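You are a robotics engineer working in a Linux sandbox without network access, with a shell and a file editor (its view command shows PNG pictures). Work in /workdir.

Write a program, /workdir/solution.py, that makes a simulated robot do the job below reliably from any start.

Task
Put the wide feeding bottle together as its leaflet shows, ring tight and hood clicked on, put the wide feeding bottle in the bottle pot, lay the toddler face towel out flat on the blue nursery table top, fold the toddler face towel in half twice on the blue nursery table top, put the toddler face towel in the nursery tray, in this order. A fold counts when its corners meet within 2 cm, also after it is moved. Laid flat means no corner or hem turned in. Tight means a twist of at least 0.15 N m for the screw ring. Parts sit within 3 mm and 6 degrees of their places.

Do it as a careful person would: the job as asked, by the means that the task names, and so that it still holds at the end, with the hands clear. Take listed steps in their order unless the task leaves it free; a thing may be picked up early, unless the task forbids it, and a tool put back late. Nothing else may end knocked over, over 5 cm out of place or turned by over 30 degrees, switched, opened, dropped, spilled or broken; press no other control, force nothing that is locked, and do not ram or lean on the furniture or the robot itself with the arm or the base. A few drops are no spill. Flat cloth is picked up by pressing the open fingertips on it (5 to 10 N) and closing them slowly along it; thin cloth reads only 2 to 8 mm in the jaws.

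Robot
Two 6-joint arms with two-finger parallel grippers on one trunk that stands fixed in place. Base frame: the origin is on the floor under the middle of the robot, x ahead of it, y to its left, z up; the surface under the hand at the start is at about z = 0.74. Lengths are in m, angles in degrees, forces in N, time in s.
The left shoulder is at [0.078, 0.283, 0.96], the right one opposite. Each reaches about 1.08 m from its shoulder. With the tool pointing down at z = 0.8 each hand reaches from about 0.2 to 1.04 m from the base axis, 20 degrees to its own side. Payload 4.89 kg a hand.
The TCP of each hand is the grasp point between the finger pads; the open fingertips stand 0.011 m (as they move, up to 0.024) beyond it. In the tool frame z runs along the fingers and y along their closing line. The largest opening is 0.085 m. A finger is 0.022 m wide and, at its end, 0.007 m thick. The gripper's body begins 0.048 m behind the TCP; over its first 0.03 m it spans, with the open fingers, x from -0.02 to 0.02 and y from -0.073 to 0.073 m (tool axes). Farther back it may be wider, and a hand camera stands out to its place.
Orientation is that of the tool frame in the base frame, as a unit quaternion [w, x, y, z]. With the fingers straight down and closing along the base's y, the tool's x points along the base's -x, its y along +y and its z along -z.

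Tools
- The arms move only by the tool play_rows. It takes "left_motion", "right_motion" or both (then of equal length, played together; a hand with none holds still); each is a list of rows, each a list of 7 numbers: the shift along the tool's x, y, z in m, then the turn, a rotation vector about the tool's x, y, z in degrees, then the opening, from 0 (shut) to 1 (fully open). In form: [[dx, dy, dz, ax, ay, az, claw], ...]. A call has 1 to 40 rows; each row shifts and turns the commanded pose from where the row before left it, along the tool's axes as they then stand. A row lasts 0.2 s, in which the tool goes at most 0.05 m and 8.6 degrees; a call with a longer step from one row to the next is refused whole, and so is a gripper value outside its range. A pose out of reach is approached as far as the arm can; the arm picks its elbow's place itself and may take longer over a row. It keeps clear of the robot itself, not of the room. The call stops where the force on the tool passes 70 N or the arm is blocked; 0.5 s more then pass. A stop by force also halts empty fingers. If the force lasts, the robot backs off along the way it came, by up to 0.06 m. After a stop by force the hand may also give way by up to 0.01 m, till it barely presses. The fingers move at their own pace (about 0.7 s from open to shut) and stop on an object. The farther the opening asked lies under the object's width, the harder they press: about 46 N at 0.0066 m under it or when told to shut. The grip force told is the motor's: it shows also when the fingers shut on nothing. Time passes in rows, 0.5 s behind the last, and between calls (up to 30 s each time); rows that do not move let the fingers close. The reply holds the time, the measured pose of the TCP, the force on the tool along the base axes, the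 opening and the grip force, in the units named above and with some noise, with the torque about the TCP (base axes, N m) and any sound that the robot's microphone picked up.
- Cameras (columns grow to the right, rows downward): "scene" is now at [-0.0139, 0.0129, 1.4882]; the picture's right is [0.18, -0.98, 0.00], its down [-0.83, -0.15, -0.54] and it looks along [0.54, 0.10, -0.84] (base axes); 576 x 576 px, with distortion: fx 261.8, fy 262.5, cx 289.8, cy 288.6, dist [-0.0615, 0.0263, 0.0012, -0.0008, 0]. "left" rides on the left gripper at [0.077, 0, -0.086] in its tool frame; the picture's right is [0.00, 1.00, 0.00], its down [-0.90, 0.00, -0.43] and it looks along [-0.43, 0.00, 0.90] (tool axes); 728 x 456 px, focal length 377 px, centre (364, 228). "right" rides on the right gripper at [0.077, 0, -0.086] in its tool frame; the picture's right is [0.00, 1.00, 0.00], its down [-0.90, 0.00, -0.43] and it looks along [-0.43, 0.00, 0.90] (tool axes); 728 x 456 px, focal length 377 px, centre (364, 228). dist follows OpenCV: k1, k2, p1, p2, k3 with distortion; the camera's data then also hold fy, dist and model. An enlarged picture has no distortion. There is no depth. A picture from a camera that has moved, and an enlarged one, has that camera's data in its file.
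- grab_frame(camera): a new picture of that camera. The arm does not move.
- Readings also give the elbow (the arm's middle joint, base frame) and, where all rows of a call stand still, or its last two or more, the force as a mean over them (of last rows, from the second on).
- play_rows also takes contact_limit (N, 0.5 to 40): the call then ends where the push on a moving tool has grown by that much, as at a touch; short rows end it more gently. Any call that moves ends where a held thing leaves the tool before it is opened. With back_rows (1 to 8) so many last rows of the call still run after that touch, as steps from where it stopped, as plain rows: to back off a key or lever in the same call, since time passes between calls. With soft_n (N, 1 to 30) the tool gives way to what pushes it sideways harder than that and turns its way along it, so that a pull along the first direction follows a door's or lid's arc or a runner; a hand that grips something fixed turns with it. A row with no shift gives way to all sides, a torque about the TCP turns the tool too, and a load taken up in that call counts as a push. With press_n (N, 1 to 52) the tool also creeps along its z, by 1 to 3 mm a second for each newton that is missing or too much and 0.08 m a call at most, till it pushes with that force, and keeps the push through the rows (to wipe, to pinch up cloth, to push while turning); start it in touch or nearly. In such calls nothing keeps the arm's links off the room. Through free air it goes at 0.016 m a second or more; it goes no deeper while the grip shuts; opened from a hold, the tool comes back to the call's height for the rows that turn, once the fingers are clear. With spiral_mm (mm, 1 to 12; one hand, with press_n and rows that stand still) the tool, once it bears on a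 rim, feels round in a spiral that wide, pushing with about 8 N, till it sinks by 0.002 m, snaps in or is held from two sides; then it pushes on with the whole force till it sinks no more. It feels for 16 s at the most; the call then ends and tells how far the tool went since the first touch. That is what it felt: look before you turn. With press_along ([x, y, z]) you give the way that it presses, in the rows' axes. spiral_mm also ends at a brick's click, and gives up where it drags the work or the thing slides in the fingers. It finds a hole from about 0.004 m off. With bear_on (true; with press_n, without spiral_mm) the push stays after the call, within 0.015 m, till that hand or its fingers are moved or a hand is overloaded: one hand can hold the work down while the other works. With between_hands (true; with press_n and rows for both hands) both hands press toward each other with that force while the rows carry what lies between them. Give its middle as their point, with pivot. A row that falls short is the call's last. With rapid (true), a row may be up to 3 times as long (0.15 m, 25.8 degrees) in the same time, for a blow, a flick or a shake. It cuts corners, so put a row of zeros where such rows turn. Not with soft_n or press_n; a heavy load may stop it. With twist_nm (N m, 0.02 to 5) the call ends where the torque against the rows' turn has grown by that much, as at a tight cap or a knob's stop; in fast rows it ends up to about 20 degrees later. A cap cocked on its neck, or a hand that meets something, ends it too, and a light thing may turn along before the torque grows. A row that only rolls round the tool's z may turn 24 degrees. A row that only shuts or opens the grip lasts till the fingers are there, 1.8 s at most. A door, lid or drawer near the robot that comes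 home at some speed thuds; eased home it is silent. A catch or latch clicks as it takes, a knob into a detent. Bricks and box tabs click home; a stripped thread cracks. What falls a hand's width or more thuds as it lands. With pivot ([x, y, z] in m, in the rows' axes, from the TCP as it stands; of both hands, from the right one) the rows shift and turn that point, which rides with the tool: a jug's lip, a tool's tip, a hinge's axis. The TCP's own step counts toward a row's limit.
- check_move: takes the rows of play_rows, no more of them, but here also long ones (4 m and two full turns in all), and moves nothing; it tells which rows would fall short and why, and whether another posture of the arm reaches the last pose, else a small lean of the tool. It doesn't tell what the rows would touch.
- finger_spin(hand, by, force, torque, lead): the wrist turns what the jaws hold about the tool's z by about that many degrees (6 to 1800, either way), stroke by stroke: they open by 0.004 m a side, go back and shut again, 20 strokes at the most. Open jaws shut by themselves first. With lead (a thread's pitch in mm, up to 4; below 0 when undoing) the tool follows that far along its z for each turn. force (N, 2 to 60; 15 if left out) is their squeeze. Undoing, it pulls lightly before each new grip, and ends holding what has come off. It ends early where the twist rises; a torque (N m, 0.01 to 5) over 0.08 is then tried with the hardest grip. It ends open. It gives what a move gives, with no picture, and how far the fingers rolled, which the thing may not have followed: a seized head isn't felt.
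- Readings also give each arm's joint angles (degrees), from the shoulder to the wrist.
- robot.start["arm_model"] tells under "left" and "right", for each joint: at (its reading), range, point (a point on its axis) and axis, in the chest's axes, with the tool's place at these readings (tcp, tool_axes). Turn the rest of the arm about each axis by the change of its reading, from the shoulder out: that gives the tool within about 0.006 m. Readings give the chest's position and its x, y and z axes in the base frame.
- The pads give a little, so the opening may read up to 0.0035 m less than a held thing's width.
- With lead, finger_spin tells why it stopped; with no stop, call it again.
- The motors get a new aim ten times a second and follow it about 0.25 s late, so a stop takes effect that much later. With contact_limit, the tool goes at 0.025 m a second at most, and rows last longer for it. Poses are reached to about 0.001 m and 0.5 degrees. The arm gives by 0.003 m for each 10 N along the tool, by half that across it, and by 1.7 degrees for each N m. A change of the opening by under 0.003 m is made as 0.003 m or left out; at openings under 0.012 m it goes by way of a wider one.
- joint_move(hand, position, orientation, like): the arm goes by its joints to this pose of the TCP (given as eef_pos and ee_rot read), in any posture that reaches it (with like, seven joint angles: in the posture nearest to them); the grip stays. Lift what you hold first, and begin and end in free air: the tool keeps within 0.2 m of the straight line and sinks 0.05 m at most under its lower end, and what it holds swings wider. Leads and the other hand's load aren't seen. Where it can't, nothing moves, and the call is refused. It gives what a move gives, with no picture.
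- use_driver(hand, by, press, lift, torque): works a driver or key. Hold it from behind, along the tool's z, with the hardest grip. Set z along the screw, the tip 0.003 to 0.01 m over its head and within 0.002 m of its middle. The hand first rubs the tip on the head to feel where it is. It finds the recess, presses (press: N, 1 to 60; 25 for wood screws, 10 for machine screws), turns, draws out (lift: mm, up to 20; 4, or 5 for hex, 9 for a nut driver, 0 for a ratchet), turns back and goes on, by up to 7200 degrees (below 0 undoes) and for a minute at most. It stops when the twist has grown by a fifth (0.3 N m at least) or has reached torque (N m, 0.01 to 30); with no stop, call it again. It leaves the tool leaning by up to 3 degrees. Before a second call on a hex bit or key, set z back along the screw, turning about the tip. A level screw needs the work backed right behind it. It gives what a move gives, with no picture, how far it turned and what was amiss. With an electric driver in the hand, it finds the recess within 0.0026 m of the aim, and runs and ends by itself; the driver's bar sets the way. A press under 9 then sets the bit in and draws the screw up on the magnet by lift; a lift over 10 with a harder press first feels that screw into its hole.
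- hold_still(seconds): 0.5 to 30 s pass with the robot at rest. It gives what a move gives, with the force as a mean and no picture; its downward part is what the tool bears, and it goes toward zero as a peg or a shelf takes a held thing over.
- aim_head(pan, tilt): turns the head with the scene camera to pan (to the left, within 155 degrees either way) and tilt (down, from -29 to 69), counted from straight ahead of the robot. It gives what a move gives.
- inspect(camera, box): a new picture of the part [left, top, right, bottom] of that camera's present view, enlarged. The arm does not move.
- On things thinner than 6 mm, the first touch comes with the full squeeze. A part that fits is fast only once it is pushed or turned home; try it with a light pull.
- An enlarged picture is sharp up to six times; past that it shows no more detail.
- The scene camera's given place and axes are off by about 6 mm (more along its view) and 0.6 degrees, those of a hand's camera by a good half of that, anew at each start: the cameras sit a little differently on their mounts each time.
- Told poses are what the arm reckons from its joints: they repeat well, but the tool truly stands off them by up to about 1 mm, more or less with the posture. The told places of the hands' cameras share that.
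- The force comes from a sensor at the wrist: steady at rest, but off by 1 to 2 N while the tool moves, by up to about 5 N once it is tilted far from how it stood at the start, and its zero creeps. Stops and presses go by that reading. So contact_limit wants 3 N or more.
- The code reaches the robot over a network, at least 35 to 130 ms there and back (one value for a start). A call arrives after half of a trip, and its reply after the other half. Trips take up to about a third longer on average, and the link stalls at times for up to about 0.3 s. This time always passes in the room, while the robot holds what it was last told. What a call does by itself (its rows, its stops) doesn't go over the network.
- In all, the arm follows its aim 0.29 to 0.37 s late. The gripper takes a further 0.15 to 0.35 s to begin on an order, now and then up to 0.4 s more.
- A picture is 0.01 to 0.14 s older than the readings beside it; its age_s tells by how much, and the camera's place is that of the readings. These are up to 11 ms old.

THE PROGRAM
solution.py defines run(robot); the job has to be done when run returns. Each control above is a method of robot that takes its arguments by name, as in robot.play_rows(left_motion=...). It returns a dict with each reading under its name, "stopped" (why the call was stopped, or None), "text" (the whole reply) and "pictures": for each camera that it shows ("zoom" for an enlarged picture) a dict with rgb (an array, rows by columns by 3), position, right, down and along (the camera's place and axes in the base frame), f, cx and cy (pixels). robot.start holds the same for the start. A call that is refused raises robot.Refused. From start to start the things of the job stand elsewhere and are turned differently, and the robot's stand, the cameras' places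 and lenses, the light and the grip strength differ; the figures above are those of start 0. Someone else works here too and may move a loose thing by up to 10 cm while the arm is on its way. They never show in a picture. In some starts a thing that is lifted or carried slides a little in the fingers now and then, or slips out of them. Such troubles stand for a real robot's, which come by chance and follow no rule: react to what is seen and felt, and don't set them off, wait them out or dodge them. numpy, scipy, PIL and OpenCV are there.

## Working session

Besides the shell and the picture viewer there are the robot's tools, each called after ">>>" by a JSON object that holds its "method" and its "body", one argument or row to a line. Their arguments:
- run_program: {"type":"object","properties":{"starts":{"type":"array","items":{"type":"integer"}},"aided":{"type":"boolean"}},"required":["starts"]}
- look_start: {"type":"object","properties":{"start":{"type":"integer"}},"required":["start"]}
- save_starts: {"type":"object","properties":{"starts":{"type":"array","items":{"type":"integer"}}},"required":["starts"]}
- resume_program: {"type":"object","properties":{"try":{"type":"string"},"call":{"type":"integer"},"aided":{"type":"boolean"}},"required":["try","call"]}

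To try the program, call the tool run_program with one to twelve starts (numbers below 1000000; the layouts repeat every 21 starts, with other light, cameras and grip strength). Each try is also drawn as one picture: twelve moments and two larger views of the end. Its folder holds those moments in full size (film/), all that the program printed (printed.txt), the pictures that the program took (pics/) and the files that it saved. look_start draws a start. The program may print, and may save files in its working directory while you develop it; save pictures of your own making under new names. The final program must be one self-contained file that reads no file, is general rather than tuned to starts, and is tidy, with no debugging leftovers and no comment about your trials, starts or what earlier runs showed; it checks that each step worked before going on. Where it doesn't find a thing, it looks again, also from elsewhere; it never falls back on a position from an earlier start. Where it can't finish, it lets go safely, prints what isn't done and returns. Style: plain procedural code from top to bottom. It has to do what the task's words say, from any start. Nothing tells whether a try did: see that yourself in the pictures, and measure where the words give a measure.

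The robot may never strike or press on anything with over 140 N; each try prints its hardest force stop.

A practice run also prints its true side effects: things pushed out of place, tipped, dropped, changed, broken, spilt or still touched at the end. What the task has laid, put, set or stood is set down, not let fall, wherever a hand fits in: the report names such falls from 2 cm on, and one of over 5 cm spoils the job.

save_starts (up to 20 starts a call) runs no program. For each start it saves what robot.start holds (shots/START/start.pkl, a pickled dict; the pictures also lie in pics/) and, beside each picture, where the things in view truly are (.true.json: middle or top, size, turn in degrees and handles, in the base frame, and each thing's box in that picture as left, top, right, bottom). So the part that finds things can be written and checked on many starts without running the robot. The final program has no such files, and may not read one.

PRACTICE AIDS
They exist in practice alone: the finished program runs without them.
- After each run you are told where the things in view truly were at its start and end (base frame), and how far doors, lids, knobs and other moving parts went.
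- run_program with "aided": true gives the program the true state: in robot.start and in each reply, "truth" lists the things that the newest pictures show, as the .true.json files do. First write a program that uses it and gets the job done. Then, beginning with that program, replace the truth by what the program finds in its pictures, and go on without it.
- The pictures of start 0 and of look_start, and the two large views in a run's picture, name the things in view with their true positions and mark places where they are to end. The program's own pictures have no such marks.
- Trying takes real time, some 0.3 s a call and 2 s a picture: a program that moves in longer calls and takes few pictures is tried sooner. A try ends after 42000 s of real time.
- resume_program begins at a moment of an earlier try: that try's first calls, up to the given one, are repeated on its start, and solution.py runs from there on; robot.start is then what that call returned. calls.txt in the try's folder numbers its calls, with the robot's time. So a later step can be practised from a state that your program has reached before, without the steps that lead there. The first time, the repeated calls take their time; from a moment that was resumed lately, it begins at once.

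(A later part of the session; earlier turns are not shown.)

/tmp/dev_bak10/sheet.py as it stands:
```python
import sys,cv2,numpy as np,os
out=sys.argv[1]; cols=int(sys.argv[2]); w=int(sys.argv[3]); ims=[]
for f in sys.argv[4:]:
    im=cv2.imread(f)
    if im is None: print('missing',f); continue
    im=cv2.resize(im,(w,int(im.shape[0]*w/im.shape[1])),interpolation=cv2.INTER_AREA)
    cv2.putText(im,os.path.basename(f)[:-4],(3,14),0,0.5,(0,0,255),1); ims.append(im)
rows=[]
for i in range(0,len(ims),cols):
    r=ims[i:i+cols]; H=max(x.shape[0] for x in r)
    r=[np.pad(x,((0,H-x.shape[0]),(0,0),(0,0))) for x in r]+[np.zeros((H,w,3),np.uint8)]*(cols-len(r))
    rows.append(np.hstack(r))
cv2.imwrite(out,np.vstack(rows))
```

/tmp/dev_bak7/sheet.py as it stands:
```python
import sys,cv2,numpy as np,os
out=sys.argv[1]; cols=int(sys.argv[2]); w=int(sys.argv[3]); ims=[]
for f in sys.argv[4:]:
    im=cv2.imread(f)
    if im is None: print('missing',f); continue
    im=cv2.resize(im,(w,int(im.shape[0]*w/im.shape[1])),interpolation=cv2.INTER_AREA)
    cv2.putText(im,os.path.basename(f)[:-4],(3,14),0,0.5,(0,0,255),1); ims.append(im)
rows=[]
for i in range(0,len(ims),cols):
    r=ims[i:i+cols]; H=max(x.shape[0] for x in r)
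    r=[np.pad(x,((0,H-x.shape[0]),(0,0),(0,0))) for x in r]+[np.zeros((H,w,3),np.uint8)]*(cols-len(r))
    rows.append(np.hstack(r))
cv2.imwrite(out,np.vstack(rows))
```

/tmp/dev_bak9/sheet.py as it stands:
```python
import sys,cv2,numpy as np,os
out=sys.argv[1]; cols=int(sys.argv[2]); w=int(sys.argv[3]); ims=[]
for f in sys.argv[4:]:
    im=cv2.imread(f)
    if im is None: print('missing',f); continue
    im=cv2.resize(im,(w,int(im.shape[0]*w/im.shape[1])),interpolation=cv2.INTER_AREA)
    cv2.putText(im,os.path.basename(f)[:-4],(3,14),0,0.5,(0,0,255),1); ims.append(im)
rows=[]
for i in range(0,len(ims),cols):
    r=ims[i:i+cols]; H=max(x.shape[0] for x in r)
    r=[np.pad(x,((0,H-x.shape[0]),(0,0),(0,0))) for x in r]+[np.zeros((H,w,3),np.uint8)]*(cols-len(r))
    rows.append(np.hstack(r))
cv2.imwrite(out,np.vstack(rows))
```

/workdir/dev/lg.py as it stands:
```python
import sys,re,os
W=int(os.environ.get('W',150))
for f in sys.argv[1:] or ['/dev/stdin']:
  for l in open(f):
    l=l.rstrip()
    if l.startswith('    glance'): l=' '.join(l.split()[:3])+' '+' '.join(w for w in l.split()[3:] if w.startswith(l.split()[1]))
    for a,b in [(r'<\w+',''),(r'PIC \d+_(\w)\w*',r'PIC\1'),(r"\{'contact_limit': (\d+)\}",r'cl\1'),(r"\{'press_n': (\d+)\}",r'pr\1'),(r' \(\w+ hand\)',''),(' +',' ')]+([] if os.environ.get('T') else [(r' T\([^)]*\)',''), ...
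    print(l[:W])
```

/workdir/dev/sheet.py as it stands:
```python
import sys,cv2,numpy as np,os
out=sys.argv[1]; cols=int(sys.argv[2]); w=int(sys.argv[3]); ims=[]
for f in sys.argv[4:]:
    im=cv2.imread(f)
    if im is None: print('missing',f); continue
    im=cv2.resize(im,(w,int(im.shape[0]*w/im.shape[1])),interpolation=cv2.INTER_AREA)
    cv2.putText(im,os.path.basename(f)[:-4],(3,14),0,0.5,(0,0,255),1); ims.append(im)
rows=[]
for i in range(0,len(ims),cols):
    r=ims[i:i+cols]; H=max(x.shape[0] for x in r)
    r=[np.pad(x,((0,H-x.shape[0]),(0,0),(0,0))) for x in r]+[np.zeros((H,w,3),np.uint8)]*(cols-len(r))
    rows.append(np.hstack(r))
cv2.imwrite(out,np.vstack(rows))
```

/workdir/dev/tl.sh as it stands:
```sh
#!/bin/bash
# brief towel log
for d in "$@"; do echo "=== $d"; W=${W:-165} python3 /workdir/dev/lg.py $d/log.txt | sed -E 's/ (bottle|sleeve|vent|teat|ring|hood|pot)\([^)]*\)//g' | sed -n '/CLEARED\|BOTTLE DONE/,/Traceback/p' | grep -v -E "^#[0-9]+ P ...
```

View /tmp/a.png

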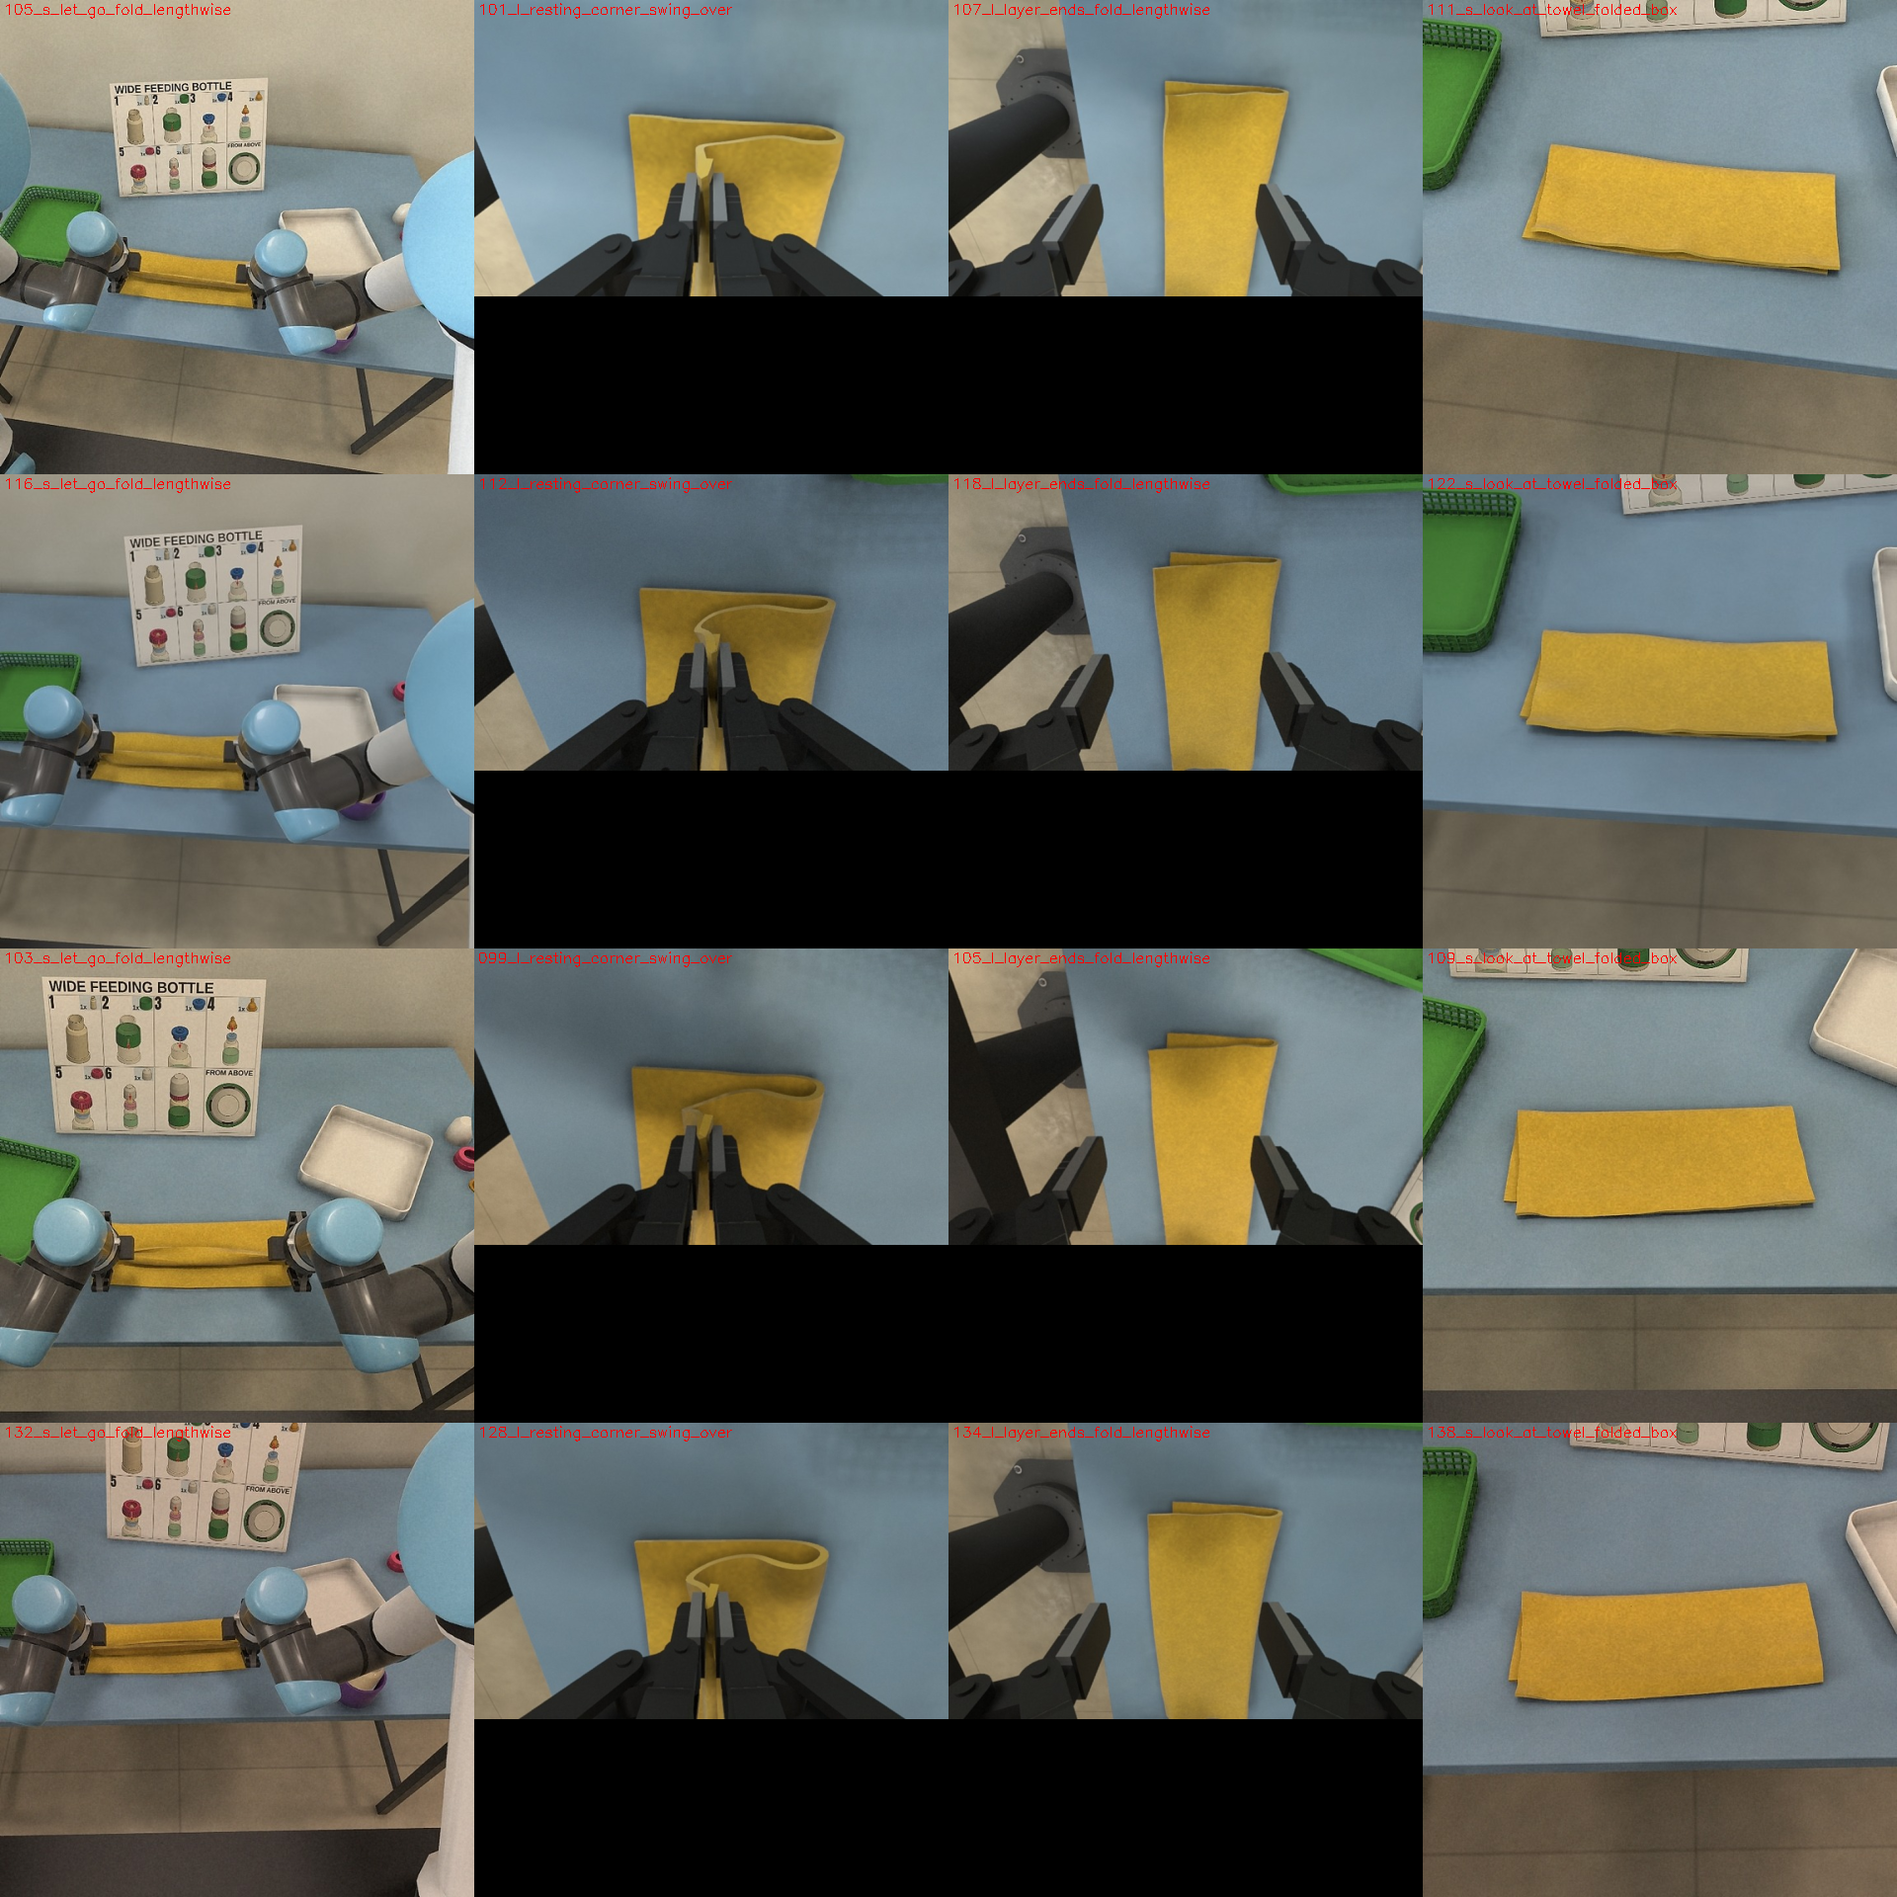

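```bash
cd /workdir; cat dev/cr4.py; echo ------; cat dev/cr3.py; grep -n "def fold_gauge" -A22 /tmp/dev_bak10/s5c_fold.py
```

```text
"""fold A samples: gauge readings just before release against the true error"""
import sys,pickle,glob,numpy as np,cv2
exec(open('/workdir/solution.py').read().split('# ================= dev')[0])
num=lambda g:int(g.split('/')[-1].split('_')[0])
def ld(f):
    p,tr,st=pickle.load(open(f,'rb')); c=[q for q in tr or [] if 'own_corners' in q]
    return (np.array(c[0]['own_corners']) if c else None),st,p
rows=[]
for f in sorted(sum([glob.glob(d+'/*_s_pinch_fold_length*.pkl') for d in sys.argv[1:]],[])):
    d=f.rsplit('/',1)[0]; n=num(f); fs=sorted(glob.glob(d+'/*_s_*.pkl'),key=num)
    flat=ld([g for g in fs if num(g)<n][-1])[0]; pin,sp,_=ld(f)
    later=[g for g in fs if num(g)>n]
    if len(later)<2 or 'let_go' not in later[0]: continue
    end=ld(later[1])[0]; m=num(later[0])
    for h in('left','right'):
        g=[g for g in sorted(glob.glob(d+f'/*_{h[0]}_fold_gauge*.pkl'),key=num) if n<num(g)<m] or [g for g in sorted(glob.glob(d+f'/*_{h[0]}_shot_let_go.pkl'),key=num) if num(g)>m][:1]
        c,st,p=ld(g[-1]); t=np.array(st['R'][h+'_eef_pos']); t0=np.array(sp['R'][h+'_eef_pos']); aim=st['AIM'][h]
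        mv=np.argmin(np.linalg.norm(pin[:,:2]-t0[:2],axis=1)); sy=np.argsort(np.linalg.norm(flat[:,:2]-flat[mv,:2],axis=1))[1]
        way=heading(aim[3]+90); way*=np.sign(way@(t-t0)[:2]); out=-heading(aim[3])
        v=plan_view(dict(p,position=p['position']+tool_axes(aim)@st['shift'][h]),t[:2],.17,.001,CLOTH)
        pts=grid((0,0),.17,.001)[v['cloth']>0]; a,o=pts@way,pts@out
        side=np.sort(o[a>.02])[-30]; b=np.sort(a[(o>side-.035)&(o<side-.005)]); err=(end[mv]-end[sy])[:2]@way
        if abs(err)>.05 or abs((end[mv]-end[sy])[:2]@out)>.05: continue
        r=1000*np.array([b[-30],-b[30],side,err,(end[mv]-t)[:2]@way,(end[mv]-end[sy])[:2]@out,(end[mv]-t)[:2]@out]); rows.append(r)
        print(d[5:],n,h[0],'front %.0f back %.0f side %.0f | err %.0f lands %.0f | lat err %.0f inset %.0f'%tuple(r))
R=np.array(rows)
for cols in([0],[1],[0,1]):
    A=np.c_[R[:,cols],np.ones(len(R))]; k=np.linalg.lstsq(A,R[:,3],rcond=None)[0]; print(cols,k.round(2),'sd',(A@k-R[:,3]).std().round(1))
------
import sys,pickle,glob,numpy as np
num=lambda g:int(g.split('/')[-1].split('_')[0])
def ld(f):
    p,tr,st=pickle.load(open(f,'rb')); c=[q for q in tr if 'own_corners' in q]
    return (np.array(c[0]['own_corners']) if c else None),st
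for f in sorted(sum([glob.glob(d+'/*_s_pinch_fold_length*.pkl') for d in sys.argv[1:]],[])):
    d=f.rsplit('/',1)[0]; n=num(f); fs=sorted(glob.glob(d+'/*_s_*.pkl'),key=num)
    flat=ld([g for g in fs if num(g)<n][-1])[0]; pin,sp=ld(f)
    later=[g for g in fs if num(g)>n]
    if len(later)<2 or 'let_go' not in later[0]: continue
    rel,sr=ld(later[0]); end=ld(later[1])[0]
    for h in('left','right'):
        t0=np.array(sp['R'][h+'_eef_pos']); t1=np.array(sr['R'][h+'_eef_pos'])
        mv=np.argmin(np.linalg.norm(pin[:,:2]-t0[:2],axis=1)); sy=np.argsort(np.linalg.norm(flat[:,:2]-flat[mv,:2],axis=1))[1]
        way=(flat[sy]-flat[mv])[:2]; L=np.linalg.norm(way); way/=L; out=np.array([-way[1],way[0]])*(-1 if h=='left' else 1)
        print(d[5:],n,h[0],'L %.0f nominal %.0f drag %.0f F %.0f | jaws %.1f z %.0f cornerz %.0f | lean %.0f lands %.0f  lands-F %.0f | err %.0f staymove %.0f | inset flat %.0f pin %.0f end %.0f lat err %.0f'%(
          1000*L,1000*(t0-flat[mv])[:2]@way,-1000*(pin[sy]-flat[sy])[:2]@way,1000*(L-(pin[sy]-t0)[:2]@way),1000*sp['R'][h+'_opening'],1000*t1[2]-740,1000*(pin[mv,2]-t0[2]),sr['AIM'][h][5],1000*(end[mv]-t1)[:2]@way,1000*((end[mv]-t1)[:2]@way-L+(pin[sy]-t0)[:2]@way),
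          1000*(end[mv]-end[sy])[:2]@way,1000*(end[sy]-rel[sy])[:2]@way,1000*(flat[mv]-t0)[:2]@out,1000*(pin[mv]-t0)[:2]@out,1000*(end[mv]-t1)[:2]@out,1000*(end[mv]-end[sy])[:2]@out))
13:def fold_gauge(robot, hand, way):
14-    """Measures a fold that is about to be let go, along the side hem under the hand's camera: how far ahead of the
15-    hand the resting hem lies, how far behind it the crease, and how far to the side that side hem. None if it can't."""
16-    view = hand_view(robot, hand, half=0.17, z=CLOTH)
17-    points = grid((0, 0), 0.17, 0.001)[view['cloth'] > 0]
18-    along, out = points @ way, points @ -heading(AIM[hand][3])
19-    if np.sum(along > 0.02) < 200:
20-        return None
21-    side = np.sort(out[along > 0.02])[-30]
22-    band = np.sort(along[(out > side - 0.035) & (out < side - 0.005)])
23-    return (band[-30], -band[30], side) if len(band) > 1000 else None
24-
25-
26-def swing_over(robot, stays, insets, way, length, rest, still_to_go):
27-    """Folds the pinched hem over, in an arc low enough to leave the rest where it lies, down to the height rest.
28-    Halfway each hand looks at the corner that it heads for; it stops a little short, and goes the last bit by what it
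29-    measures there. Tells if it came out right."""
30-    starts = {hand: tcp(hand)[:2] for hand in stays}
31-
32-    def follow(arc):
33-        play(robot, [{hand: to(start + part * (stays[hand] + insets[hand] - 0.06 * way - start),
34-                               TABLE + rest + rise * (length - 0.07), step=0.018) for hand, start in starts.items()}
35-                     for part, rise in arc])
```

```bash
cd /workdir; sed -n 1,75p dev/s2_vision.py
```

```text
# ---------------------------------------------------------------- pictures

def unit(vector):
    return np.asarray(vector, float) / max(np.linalg.norm(vector), 1e-9)


def heading(degrees):
    angle = np.radians(degrees)
    return np.stack([np.cos(angle), np.sin(angle)], -1)


def turned(points, degrees):
    cos, sin = heading(degrees)
    return np.asarray(points) @ np.array([[cos, sin], [-sin, cos]])


def grid(centre, half, cell):
    steps = np.arange(-half, half + cell / 2, cell)
    return np.stack(np.meshgrid(centre[0] + steps, centre[1] + steps, indexing='ij'), -1)


def pixels(picture, xy, z):
    """Where the points xy at the height z lie in the picture."""
    xy = np.asarray(xy, float)
    ray = np.concatenate([xy, np.broadcast_to(z, xy.shape[:-1] + (1,))], -1) - picture['position']
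    depth = np.maximum(ray @ picture['along'], 1e-3)
    x, y = ray @ picture['right'] / depth, ray @ picture['down'] / depth
    if 'dist' in picture:
        k1, k2, p1, p2 = picture['dist'][:4]
        r = x * x + y * y
        gain = 1 + k1 * r + k2 * r * r
        x, y = x * gain + 2 * p1 * x * y + p2 * (r + 2 * x * x), y * gain + p1 * (r + 2 * y * y) + 2 * p2 * x * y
    return np.stack([picture['cx'] + picture['f'] * x, picture['cy'] + picture.get('fy', picture['f']) * y], -1)


def smoothed(picture):
    return cv2.GaussianBlur(picture['rgb'].astype(np.float32), (0, 0), 0.8)


def towel_coloured(rgb):
    red, green, blue = np.moveaxis(rgb, -1, 0)
    mask = (red - blue > 0.3 * (red + blue) + 3) & (red > 0.95 * green) & (green > 0.55 * red)
    return cv2.morphologyEx(mask.astype(np.uint8), cv2.MORPH_OPEN, np.ones((3, 3), np.uint8))


def plan_view(picture, centre, half, cell, z=TABLE):
    """The picture laid out on a level plane (rows along x, columns along y), each cell named by its hue."""
    at = pixels(picture, grid(centre, half, cell), z).astype(np.float32)
    rgb = cv2.remap(smoothed(picture), at[..., 0], at[..., 1], cv2.INTER_LINEAR)
    logs = np.log(rgb + 2)
    hue = logs[..., ::2] - logs[..., 1:2]
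    green = rgb[..., 1]
    seen = green > 0
    if not seen.any():
        raise GiveUp('a camera shows nothing of the table')
    blueness = hue[..., 1] - hue[..., 0]
    lit = seen & (green >= 0.5 * np.percentile(green[seen], 70))
    table = lit & (np.abs(blueness - np.percentile(blueness[lit], 88, method='nearest')) < 0.13)
    hue -= np.median(hue[table], 0)
    light = logs[..., 1] - np.median(logs[table, 1])
    label = np.argmin([np.square(hue - np.float32(own)).sum(-1) for own in HUES.values()], 0)
    label[~seen | (np.isin(label, (1, 2)) & (light < -0.65))] = -1
    return {'label': label, 'light': light, 'cloth': towel_coloured(rgb), 'corner': np.asarray(centre[:2]) - half,
            'cell': cell, 'eye': picture['position']}


def mask_of(view, weights):
    return np.float32([weights.get(hue, 0) for hue in HUES] + [0])[view['label']]


def sample(view, image, xy):
    """The values of an image that has the cells of the view, at the points xy."""
    cells = np.round((np.asarray(xy) - view['corner']) / view['cell']).astype(int)
    return image[np.clip(cells[..., 0], 0, image.shape[0] - 1), np.clip(cells[..., 1], 0, image.shape[1] - 1)]
```

```bash
cd /workdir; sed -i "s/_fold_gauge\*.pkl'),key=num) if n<num(g)<m\]/_fold_gauge*.pkl')+glob.glob(d+f'\/*_{h[0]}_resting_corner*.pkl'),key=num) if n<num(g)<m]/" dev/cr4.py; python3 dev/cr4.py runs/02[4-7]_*
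```

```text
024_start21 306 l front 41 back 84 side 26 | err 12 lands 50 | lat err -12 inset 16
024_start21 306 r front 38 back 94 side 2 | err 2 lands 42 | lat err 7 inset 10
024_start24 458 l front 31 back 109 side 26 | err -7 lands 19 | lat err -21 inset 8
024_start24 458 r front 35 back 105 side 3 | err -16 lands 19 | lat err 16 inset 21
024_start29 311 l front 34 back 89 side 29 | err 19 lands 51 | lat err -23 inset 7
024_start29 311 r front 43 back 90 side 5 | err -6 lands 36 | lat err 13 inset 20
025_start3 117 l front 55 back 83 side 25 | err -6 lands 49 | lat err -15 inset 12
025_start3 117 r front 62 back 63 side 3 | err -8 lands 54 | lat err 10 inset 12
026_start20 105 l front 54 back 81 side 24 | err -13 lands 51 | lat err -8 inset 14
026_start20 105 r front 57 back 76 side 2 | err -17 lands 46 | lat err 14 inset 16
026_start7 117 l front 40 back -9 side 67 | err -9 lands 42 | lat err -13 inset 11
026_start7 117 r front 64 back 77 side 4 | err -20 lands 45 | lat err 11 inset 16
027_start1 96 l front 45 back 83 side 28 | err -2 lands 43 | lat err -11 inset 18
027_start1 96 r front 44 back 86 side 3 | err 1 lands 46 | lat err 11 inset 13
027_start10 123 l front 45 back 72 side 25 | err 25 lands 62 | lat err -11 inset 15
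027_start10 123 r front 47 back 77 side 3 | err 12 lands 59 | lat err 7 inset 12
027_start16 94 l front 45 back 76 side 27 | err 21 lands 63 | lat err -17 inset 12
027_start16 94 r front 46 back 87 side 4 | err 2 lands 47 | lat err 14 inset 16
027_start5 107 l front 45 back 73 side 27 | err 18 lands 59 | lat err -13 inset 15
027_start5 107 r front 45 back 89 side 3 | err 0 lands 45 | lat err 10 inset 14
027_start5 229 r front 42 back 95 side 3 | err -24 lands 21 | lat err 7 inset 7
[0] [-0.5  21.99] sd 13.2
[1] [-0.01  0.36] sd 13.9
[0, 1] [-0.53 -0.06 27.8 ] sd 13.2
```

```bash
cd /workdir; f=""; for s in 1 5 16 10; do d=runs/027_start$s; f="$f $(ls $d/*_l_resting_corner_swing_over.jpg | sed -n 1,2p) $(ls $d/*_r_resting_corner_swing_over.jpg | sed -n 1,2p)"; done; python3 - $f <<'E'
import sys
from PIL import Image, ImageDraw
fs=sys.argv[1:]
S=Image.new('RGB',(4*480,4*300))
for i,f in enumerate(fs):
    im=Image.open(f).crop((190,130,590,380) if '_l_' in f else (138,130,538,380)).resize((480,300),Image.LANCZOS); ImageDraw.Draw(im).text((3,3),f[9:30],fill='red'); S.paste(im,(i%4*480,i//4*300))
S.save('/tmp/a.png')
E
```

```text
(no output)
```

View /tmp/a.png

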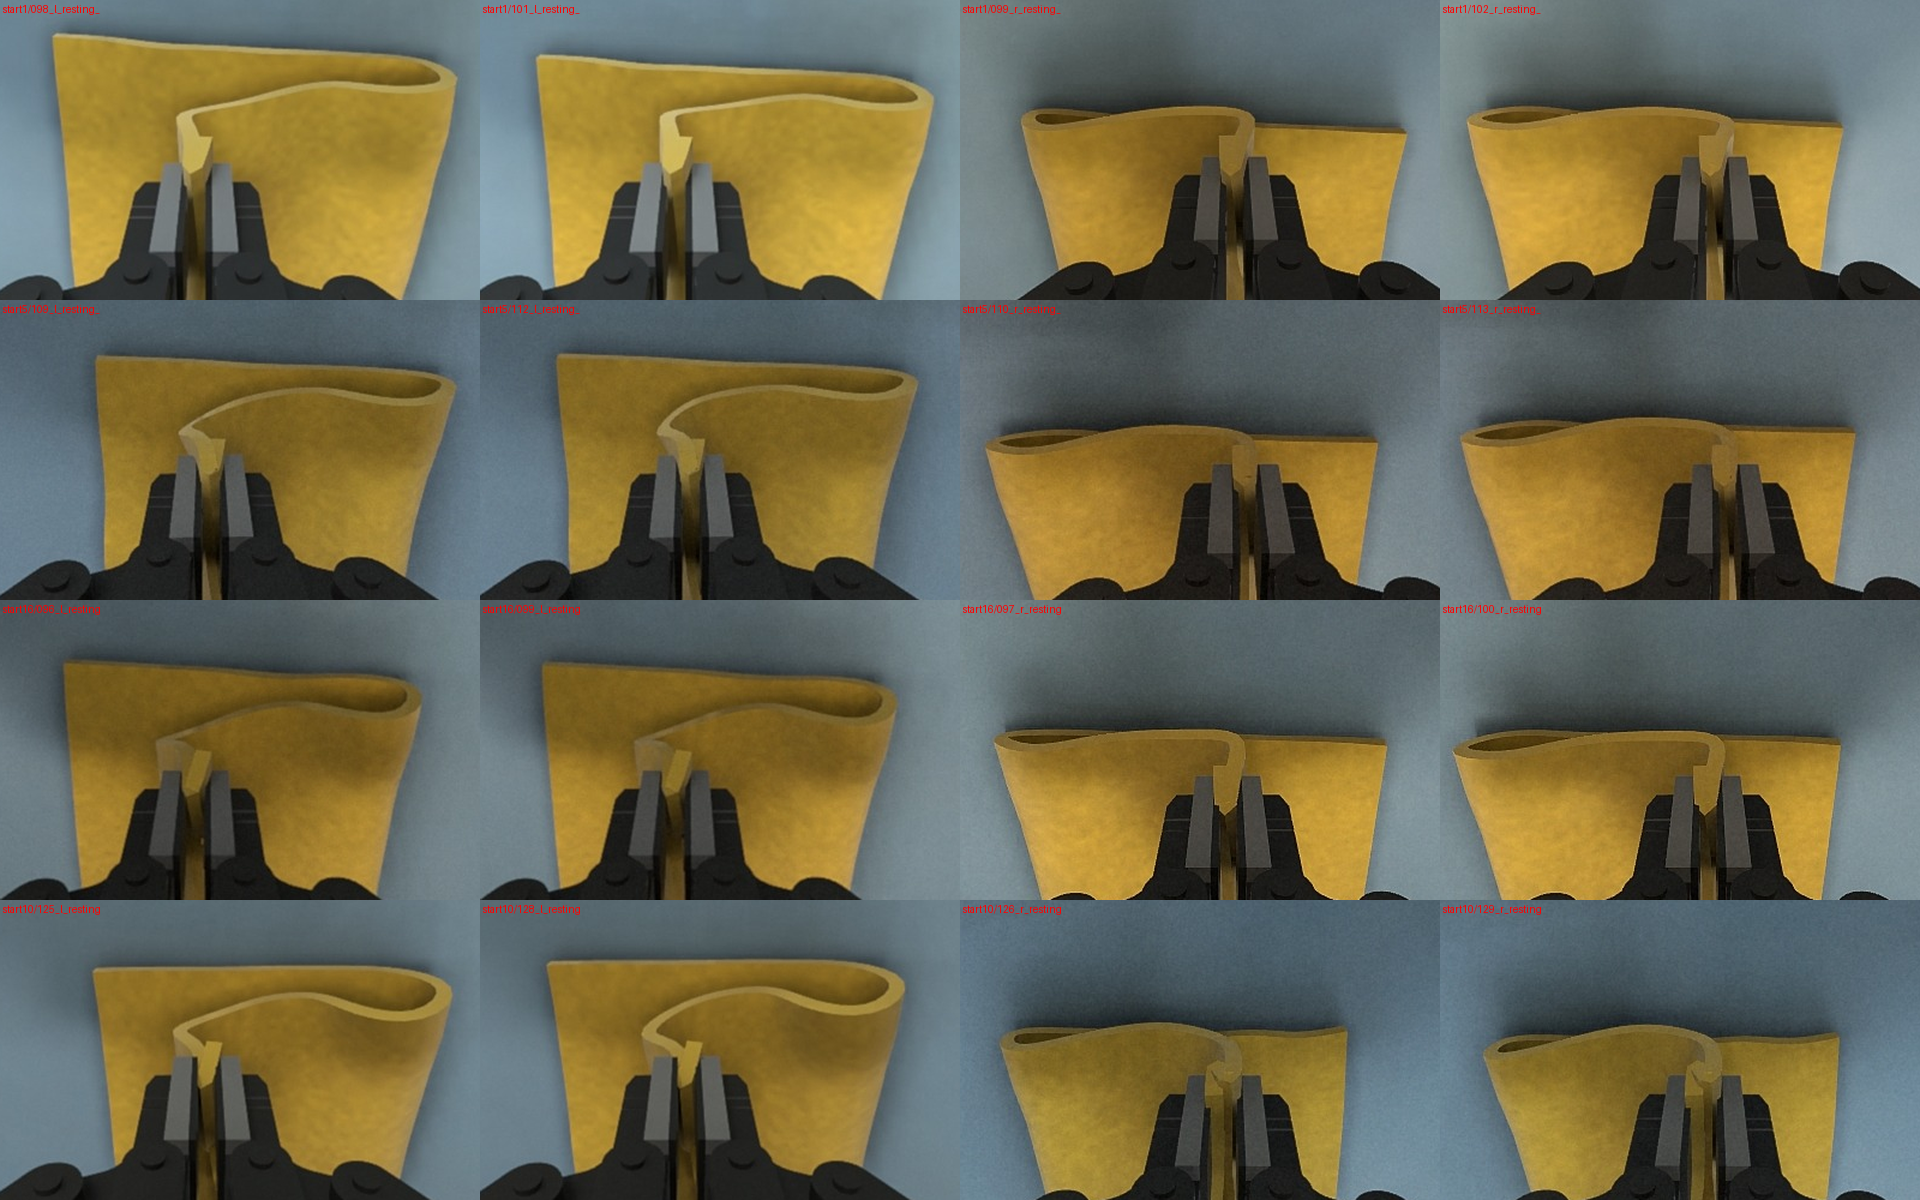

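```bash
cd /workdir; grep -n -i -E "70 N|passed|blocked|force" runs/027_start10/log.txt | cut -c1-260; sed -n 1,30p runs/027_start10/log.txt | cut -c1-220 | tail -16; grep -n -A14 "fold_across => True" runs/027_start10/log.txt | cut -c1-200 | head -5;  grep -B12 -A3 "put_in_tray => " runs/027_start10/log.txt runs/027_start16/log.txt | cut -c17-230
```

```text
9:#8 38s clear_parts:1715<experiment R(766.5,-579.9,774.1) o65.5 F(-0.3,-0.3,0)  row 27 (right hand): the force on the tool passed its limit at 70 N (the readings are from after the stop)
#13 51s close_on:608<clear_parts<experiment R(655,-112.1,854.3) o74.2 F(0.2,0.1,-0.2) T(-3,1,1) {'contact_limit': 6} 
#14 PIC 014_r_close_on_clear_parts
    find_near bottle 0.77 d(-1,0.5)
#15 54s close_on:620<clear_parts<experiment R(655,-112.1,854.4) o35.6 F(0.2,0.1,-0.1)  
#16 57s carry:570<put_in_pot<clear_parts R(497.6,-265.4,950) o35.6 F(0.2,-0.1,-0.6)  
#17 PIC 017_r_glance_put_in_pot bottle(498,-266,888,0)
    glance pot True pot(449,-261)
#18 59s put_in_pot:925<clear_parts<experiment R(450.6,-260.7,950) o35.6 F(0.2,0.1,-0.6)  
#19 64s put_in_pot:926<clear_parts<experiment R(450.8,-261.3,858.6) o35.6 F(0.1,-0.3,0.1) T(4,-5,0) {'contact_limit': 4} row 21 (right hand): touch
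#20 PIC 020_r_put_in_pot_clear_parts bottle(451,-262,797,0)
    find_near pot 0.50 d(-1.5,0)
    way_aside => True
#21 67s slide_pot:907<put_in_pot<clear_parts R(431.3,-331.9,861.4) o35.6 F(-0.3,-0.3,-0.8)  
#22 68s slide_pot:908<put_in_pot<clear_parts R(431.4,-331.8,858.5) o35.6 F(-0.5,-0.1,-0.2) T(4,-8,-1) {'contact_limit': 4} row 3 (right hand): touch
#23 70s release:559<put_in_pot<clear_parts R(431.2,-332,924.7) o75.2 F(-0.1,-0.1,-0.6)  
CLEARED
214:    fold_across => True
215-#157 291s park:377<survey<look_at_towel L(449.8,518.4,1062.2) o65.5 F(0.5,0.1,0.3)  
216-#158 PIC 158_s_look_at_towel_folded_box
217-    survey leaflet(838,-37) tray(630,-318) basket(688,393) pot(428,-332)
218-#159 PIC 159_s_look_at_towel_folded_box
/log.txt-#169 318s lay_folded:1536<put_in_tray<experiment R(615.5,-271,789.1) o11.5 F(0.7,-0.3,0.4)  
/log.txt-#170 PIC 170_s_let_go_lay_folded towel (617,-415,748) (584,-404,747) (599,-426,757) (608,-403,768) open 0.24
/log.txt-#171 321s let_go:1162<let_go<lay_folded R(609.2,-251.1,923.7) o40.3 F(0.1,0,-0.9)  
/log.txt-#172 323s park:377<survey<look_at_towel R(449,-519.3,1059.2) o40.3 F(-0.1,-0.2,-0.4)  
/log.txt-#173 PIC 173_s_look_at_towel_folded_box
/log.txt-    survey leaflet(838,-37) tray(630,-318) basket(688,393) pot(428,-332)
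/log.txt-#174 PIC 174_s_look_at_towel_folded_box
/log.txt-    look_at_towel area 0.0274 (600,-432|108) (741,-393|69) (566,-258|147) (541,-275|119)
/log.txt-    box_of 165.1,181.5 fill 0.91
/log.txt-#175 325s travel:386<put_in_tray<experiment R(613.5,-432.2,923.8) o40.3 F(-0.2,-0.5,-0.5)  
/log.txt-#176 PIC 176_r_layer_ends_put_in_tray
/log.txt-    layer_ends r at(585,-442) top(-32,-34) reach(-11,-6)
/log.txt:    put_in_tray => True
/log.txt-TOWEL DONE
/log.txt-#177 326s park:377<experiment R(448.9,-519.5,1059.3) o40.3 F(-0.1,-0.6,-0.8)  
/log.txt-#178 PIC 178_s_experiment

/log.txt-#138 258s pinch:1155<pinch<grip_folded R(436.1,-91.8,785.1) o12.3 F(0.1,0.3,-1.6)  
/log.txt-#139 PIC 139_s_pinch_grip_folded towel (378,-188,743) (376,-201,746) (382,-215,750) (400,-205,769) open 0.21
/log.txt-#140 267s lay_folded:1536<put_in_tray<experiment R(639,-389.6,828.3) o11.5 F(0.3,-0.5,-0.8)  
/log.txt-#141 269s lay_folded:1536<put_in_tray<experiment R(668.6,-334.3,789.5) o11.5 F(-0.1,-0.1,-1.4)  
/log.txt-#142 PIC 142_s_let_go_lay_folded towel (557,-403,747) (554,-406,753) (558,-428,757) (571,-419,770) open 0.22
/log.txt-#143 272s let_go:1162<let_go<lay_folded R(678.4,-315.9,924.8) o40.3 F(0,-0.2,-0.3)  
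/log.txt-#144 274s park:377<survey<look_at_towel R(450.8,-519.2,1060.9) o40.3 F(0.3,-0.2,-0.4)  
/log.txt-#145 PIC 145_s_look_at_towel_folded_box
/log.txt-    survey leaflet(730,51) tray(648,-373) basket(544,327) pot(324,-367)
/log.txt-#146 PIC 146_s_look_at_towel_folded_box
/log.txt-    look_at_towel area 0.0258 (557,-431|130) (694,-479|83) (738,-327|106) (622,-270|94) (546,-398|118)
/log.txt-    box_of 166.9,179.3 fill 0.86
/log.txt:    put_in_tray => False
/log.txt-#147 PIC 147_s_look_at_towel_spread_towel
/log.txt-    survey leaflet(730,51) tray(648,-373) basket(544,327) pot(324,-367)
/log.txt-#148 PIC 148_s_look_at_towel_spread_towel
```

```bash
cd /workdir; sed -n '/^def way_aside/,$p' dev/s4_bottle.py
```

```text
def way_aside():
    """A way along the table's front edge that takes the pot off the towel's patch, or None if it is off it."""
    pot = PLACE.pop('pot')
    middle = towel_place()[0]
    PLACE['pot'], pot = pot, pot[:2].copy()
    forward = heading(SCENE['edge'][2])
    front = pot - forward * (inside_table(pot) - 0.042)
    best = (abs((pot - middle) @ across(forward)) + 0.04, None)
    for shift in np.arange(-0.45, 0.45, 0.01) if best[0] < 0.32 else ():
        spot = front + shift * across(forward)
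        passed = np.r_[np.linspace(pot, front, 10)[1:], np.linspace(front, spot, 30)]
        aside = min(abs((spot - middle) @ across(forward)), 0.34) - 0.02 * abs(shift) - 0.005 * (shift > 0)
        free = all(gap_to(name, passed).min() > 0.04 for name in OBLONG if name in PLACE)
        if free and aside > best[0] and 0.26 < reach('right', spot) < 0.84:
            best = (aside, [pot, front, spot])
    return best[1]


def slide_pot(robot, way):
    """Draws the pot along a way by the bottle, which the right hand holds in it."""
    z, beyond = tcp('right')[2], way[-1] + 0.005 * unit(way[-1] - way[-2])
    go(robot, 'right', to(z=z + 0.003), *[to(spot, step=0.012) for spot in (*way[1:-1], beyond, way[-1])], to())
    go(robot, 'right', to(z=z - 0.004, step=0.003), contact_limit=4)
    PLACE['pot'][:2] = way[-1]


def put_in_pot(robot):
    """Stands the bottle in the pot, and slides that aside if it is in the towel's way. Gives the way that it went."""
    hold = HELD['right'][1]
    for _ in range(5):
        if 'pot' not in PLACE:
            search(robot, 'pot')
        pot = PLACE['pot'][:2]
        if not carry(robot, 'right', pot + (0.05, 0), 0, 0.075):
            raise GiveUp('the bottle slipped out of the hand')
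        if not glance(robot, 'right', 'pot'):
            del PLACE['pot']
            continue
        pot = PLACE['pot'][:2]
        go(robot, 'right', to(pot, step=0.03), to())
        touched = go(robot, 'right', to(z=TABLE + hold - 0.008, step=0.005), contact_limit=4)
        view = hand_view(robot, 'right')
        if touched and tcp('right')[2] < TABLE + hold + SLIDE and find_near(view, 'pot', pot, 0.006)[0] > 0.25:
            PLACE.pop('bottle', None)
            way = way_aside()
            if way:
                slide_pot(robot, way)
            release(robot, 'right', 0.075)
            MOUNTED.append('bottle')
            return way
    raise GiveUp('the bottle did not go into the pot')


def return_pot(robot, way):
    """Slides the pot back to where it stood."""
    for _ in range(5):
        if 'pot' not in PLACE:
            search(robot, 'pot')
        travel(robot, 'right', PLACE['pot'][:2], 0, 0.08, 0.98)
        if not glance(robot, 'right', 'pot'):
            del PLACE['pot']
            continue
        pot = PLACE['pot'][:2].copy()
        if np.linalg.norm(pot - way[0]) < 0.02:
            return
        go(robot, 'right', to(pot), to(z=0.935))
        if not go(robot, 'right', to(z=TABLE + 0.142, step=0.005), contact_limit=4):
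            go(robot, 'right', to(gap=0))
            HELD['right'] = ('hood', 0.142)
            if holds('right'):
                slide_pot(robot, way[::-1] if np.linalg.norm(pot - way[0]) > 0.06 else [pot, way[0]])
        release(robot, 'right', 0.08)
    raise GiveUp('the pot is not back in its place')


def assemble_bottle(robot):
    stand_bottle_clear(robot)
    mount_sleeve(robot)
    centre_bottle(robot)
    mount_on_neck(robot, 'vent')
    mount_on_neck(robot, 'teat')
    centre_bottle(robot)
    tighten_ring(robot, start_ring(robot))
    mount_hood(robot)
```

```bash
cd /workdir; dev/tl.sh runs/027_start2 | cut -c1-170 | head -90; python3 dev/sheet.py /tmp/a.png 5 380 $(ls runs/027_start2/*.jpg | grep -E "take_long_hem|corner_below|draw_taut" | head -25)
```

```text
=== runs/027_start2
CLEARED
 look_at_towel area 0.0234 (498,382|107) (518,345|115) (628,288|64) (676,391|123) (701,436|109) (692,468|107) (553,465|120) (530,469|48)
 look_at_towel area 0.0214 (477,365|103) (496,331|110) (602,277|63) (647,373|114) (671,419|108) (661,450|106) (531,446|126) (507,449|52)
#49 108s tip R(596.7,-0.7,1300) o4.4
 change_hands length 0.150
#61 124s tip L(517.8,-31.5,1085.9) o2.8
 take_diagonal => True
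 draw_taut 0.409
#64 138s draw_out:1342 L(602.7,203.8,820.9) o2.8 F-0.5 R(601.7,-176.4,819.6) o4.4 F0.1
#65 PICs towel (493,-16,744) (600,-196,814) (471,34,745) (603,223,822) open 0.32
 corner_below d(-7,-10.3) 93
#75 PICs towel (490,-23,744) (600,-197,814) (504,51,761) (573,173,745) open 0.35
 pinch_corners => True
 draw_taut 0.254
#79 PICs towel (553,-144,954) (533,-134,1164) (534,154,1152) (518,160,927) open 0.15
#92 180s tip L(624.7,12.2,1089.5) o2.8
 take_diagonal => True
 draw_taut 0.405
#95 194s draw_out:1342 L(602.8,199.3,819.2) o2.8 F-0.3 R(601.3,-174.7,820.1) o4.4 F0.1
#96 PICs towel (524,-42,743) (600,-194,814) (512,60,756) (603,218,786) open 0.33
 corner_below none
 pinch_corners => False
 corner_below none
 pinch_corners => False
#117 230s tip L(609.1,13.7,1096.9) o3.7
 take_diagonal => True
 draw_taut 0.398
#120 244s draw_out:1342 L(602.7,195,820.2) o3.2 F-0.7 R(600.3,-171.4,820.4) o4.4 F0.4
#121 PICs towel (521,-45,743) (599,-191,814) (511,62,756) (604,222,791) open 0.34
 corner_below none
 pinch_corners => False
 corner_below none
 pinch_corners => False
#142 276s tip L(620,13.9,1088) o2.8
 take_diagonal => True
 draw_taut 0.406
#145 289s draw_out:1342 L(602.3,199.8,819.9) o2.8 F-0.1 R(602.3,-174.5,818.6) o4.4 F0.5
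#146 PICs towel (523,-43,743) (601,-194,813) (499,54,750) (602,219,802) open 0.34
 corner_below d(-6.7,-9.5) 94
#155 PICs towel (518,-49,743) (601,-194,813) (535,69,766) (606,186,743) open 0.38
 pinch_corners => True
 draw_taut 0.253
#159 PICs towel (605,-95,963) (534,-134,1163) (532,157,1154) (534,155,925) open 0.13
#172 331s tip L(632.7,16.9,1089.9) o2.8
 take_diagonal => True
 draw_taut 0.406
#175 345s draw_out:1342 L(602.5,199.4,818.6) o2.8 F-0.2 R(602,-175,819.3) o4.4 F0.3
#176 PICs towel (459,-76,743) (601,-194,813) (507,58,756) (603,210,782) open 0.37
 corner_below none
 pinch_corners => False
 corner_below none
 pinch_corners => False
#197 376s tip L(640.9,7,1088.9) o2.8
 take_diagonal => True
 draw_taut 0.402
#200 390s draw_out:1342 L(602.6,198.8,819.4) o2.8 F-0.7 R(602,-172.8,819.9) o4.4 F0.3
#201 PICs towel (497,-57,743) (600,-192,813) (507,60,754) (603,216,792) open 0.35
 corner_below none
 pinch_corners => False
Traceback (most recent call last):
```

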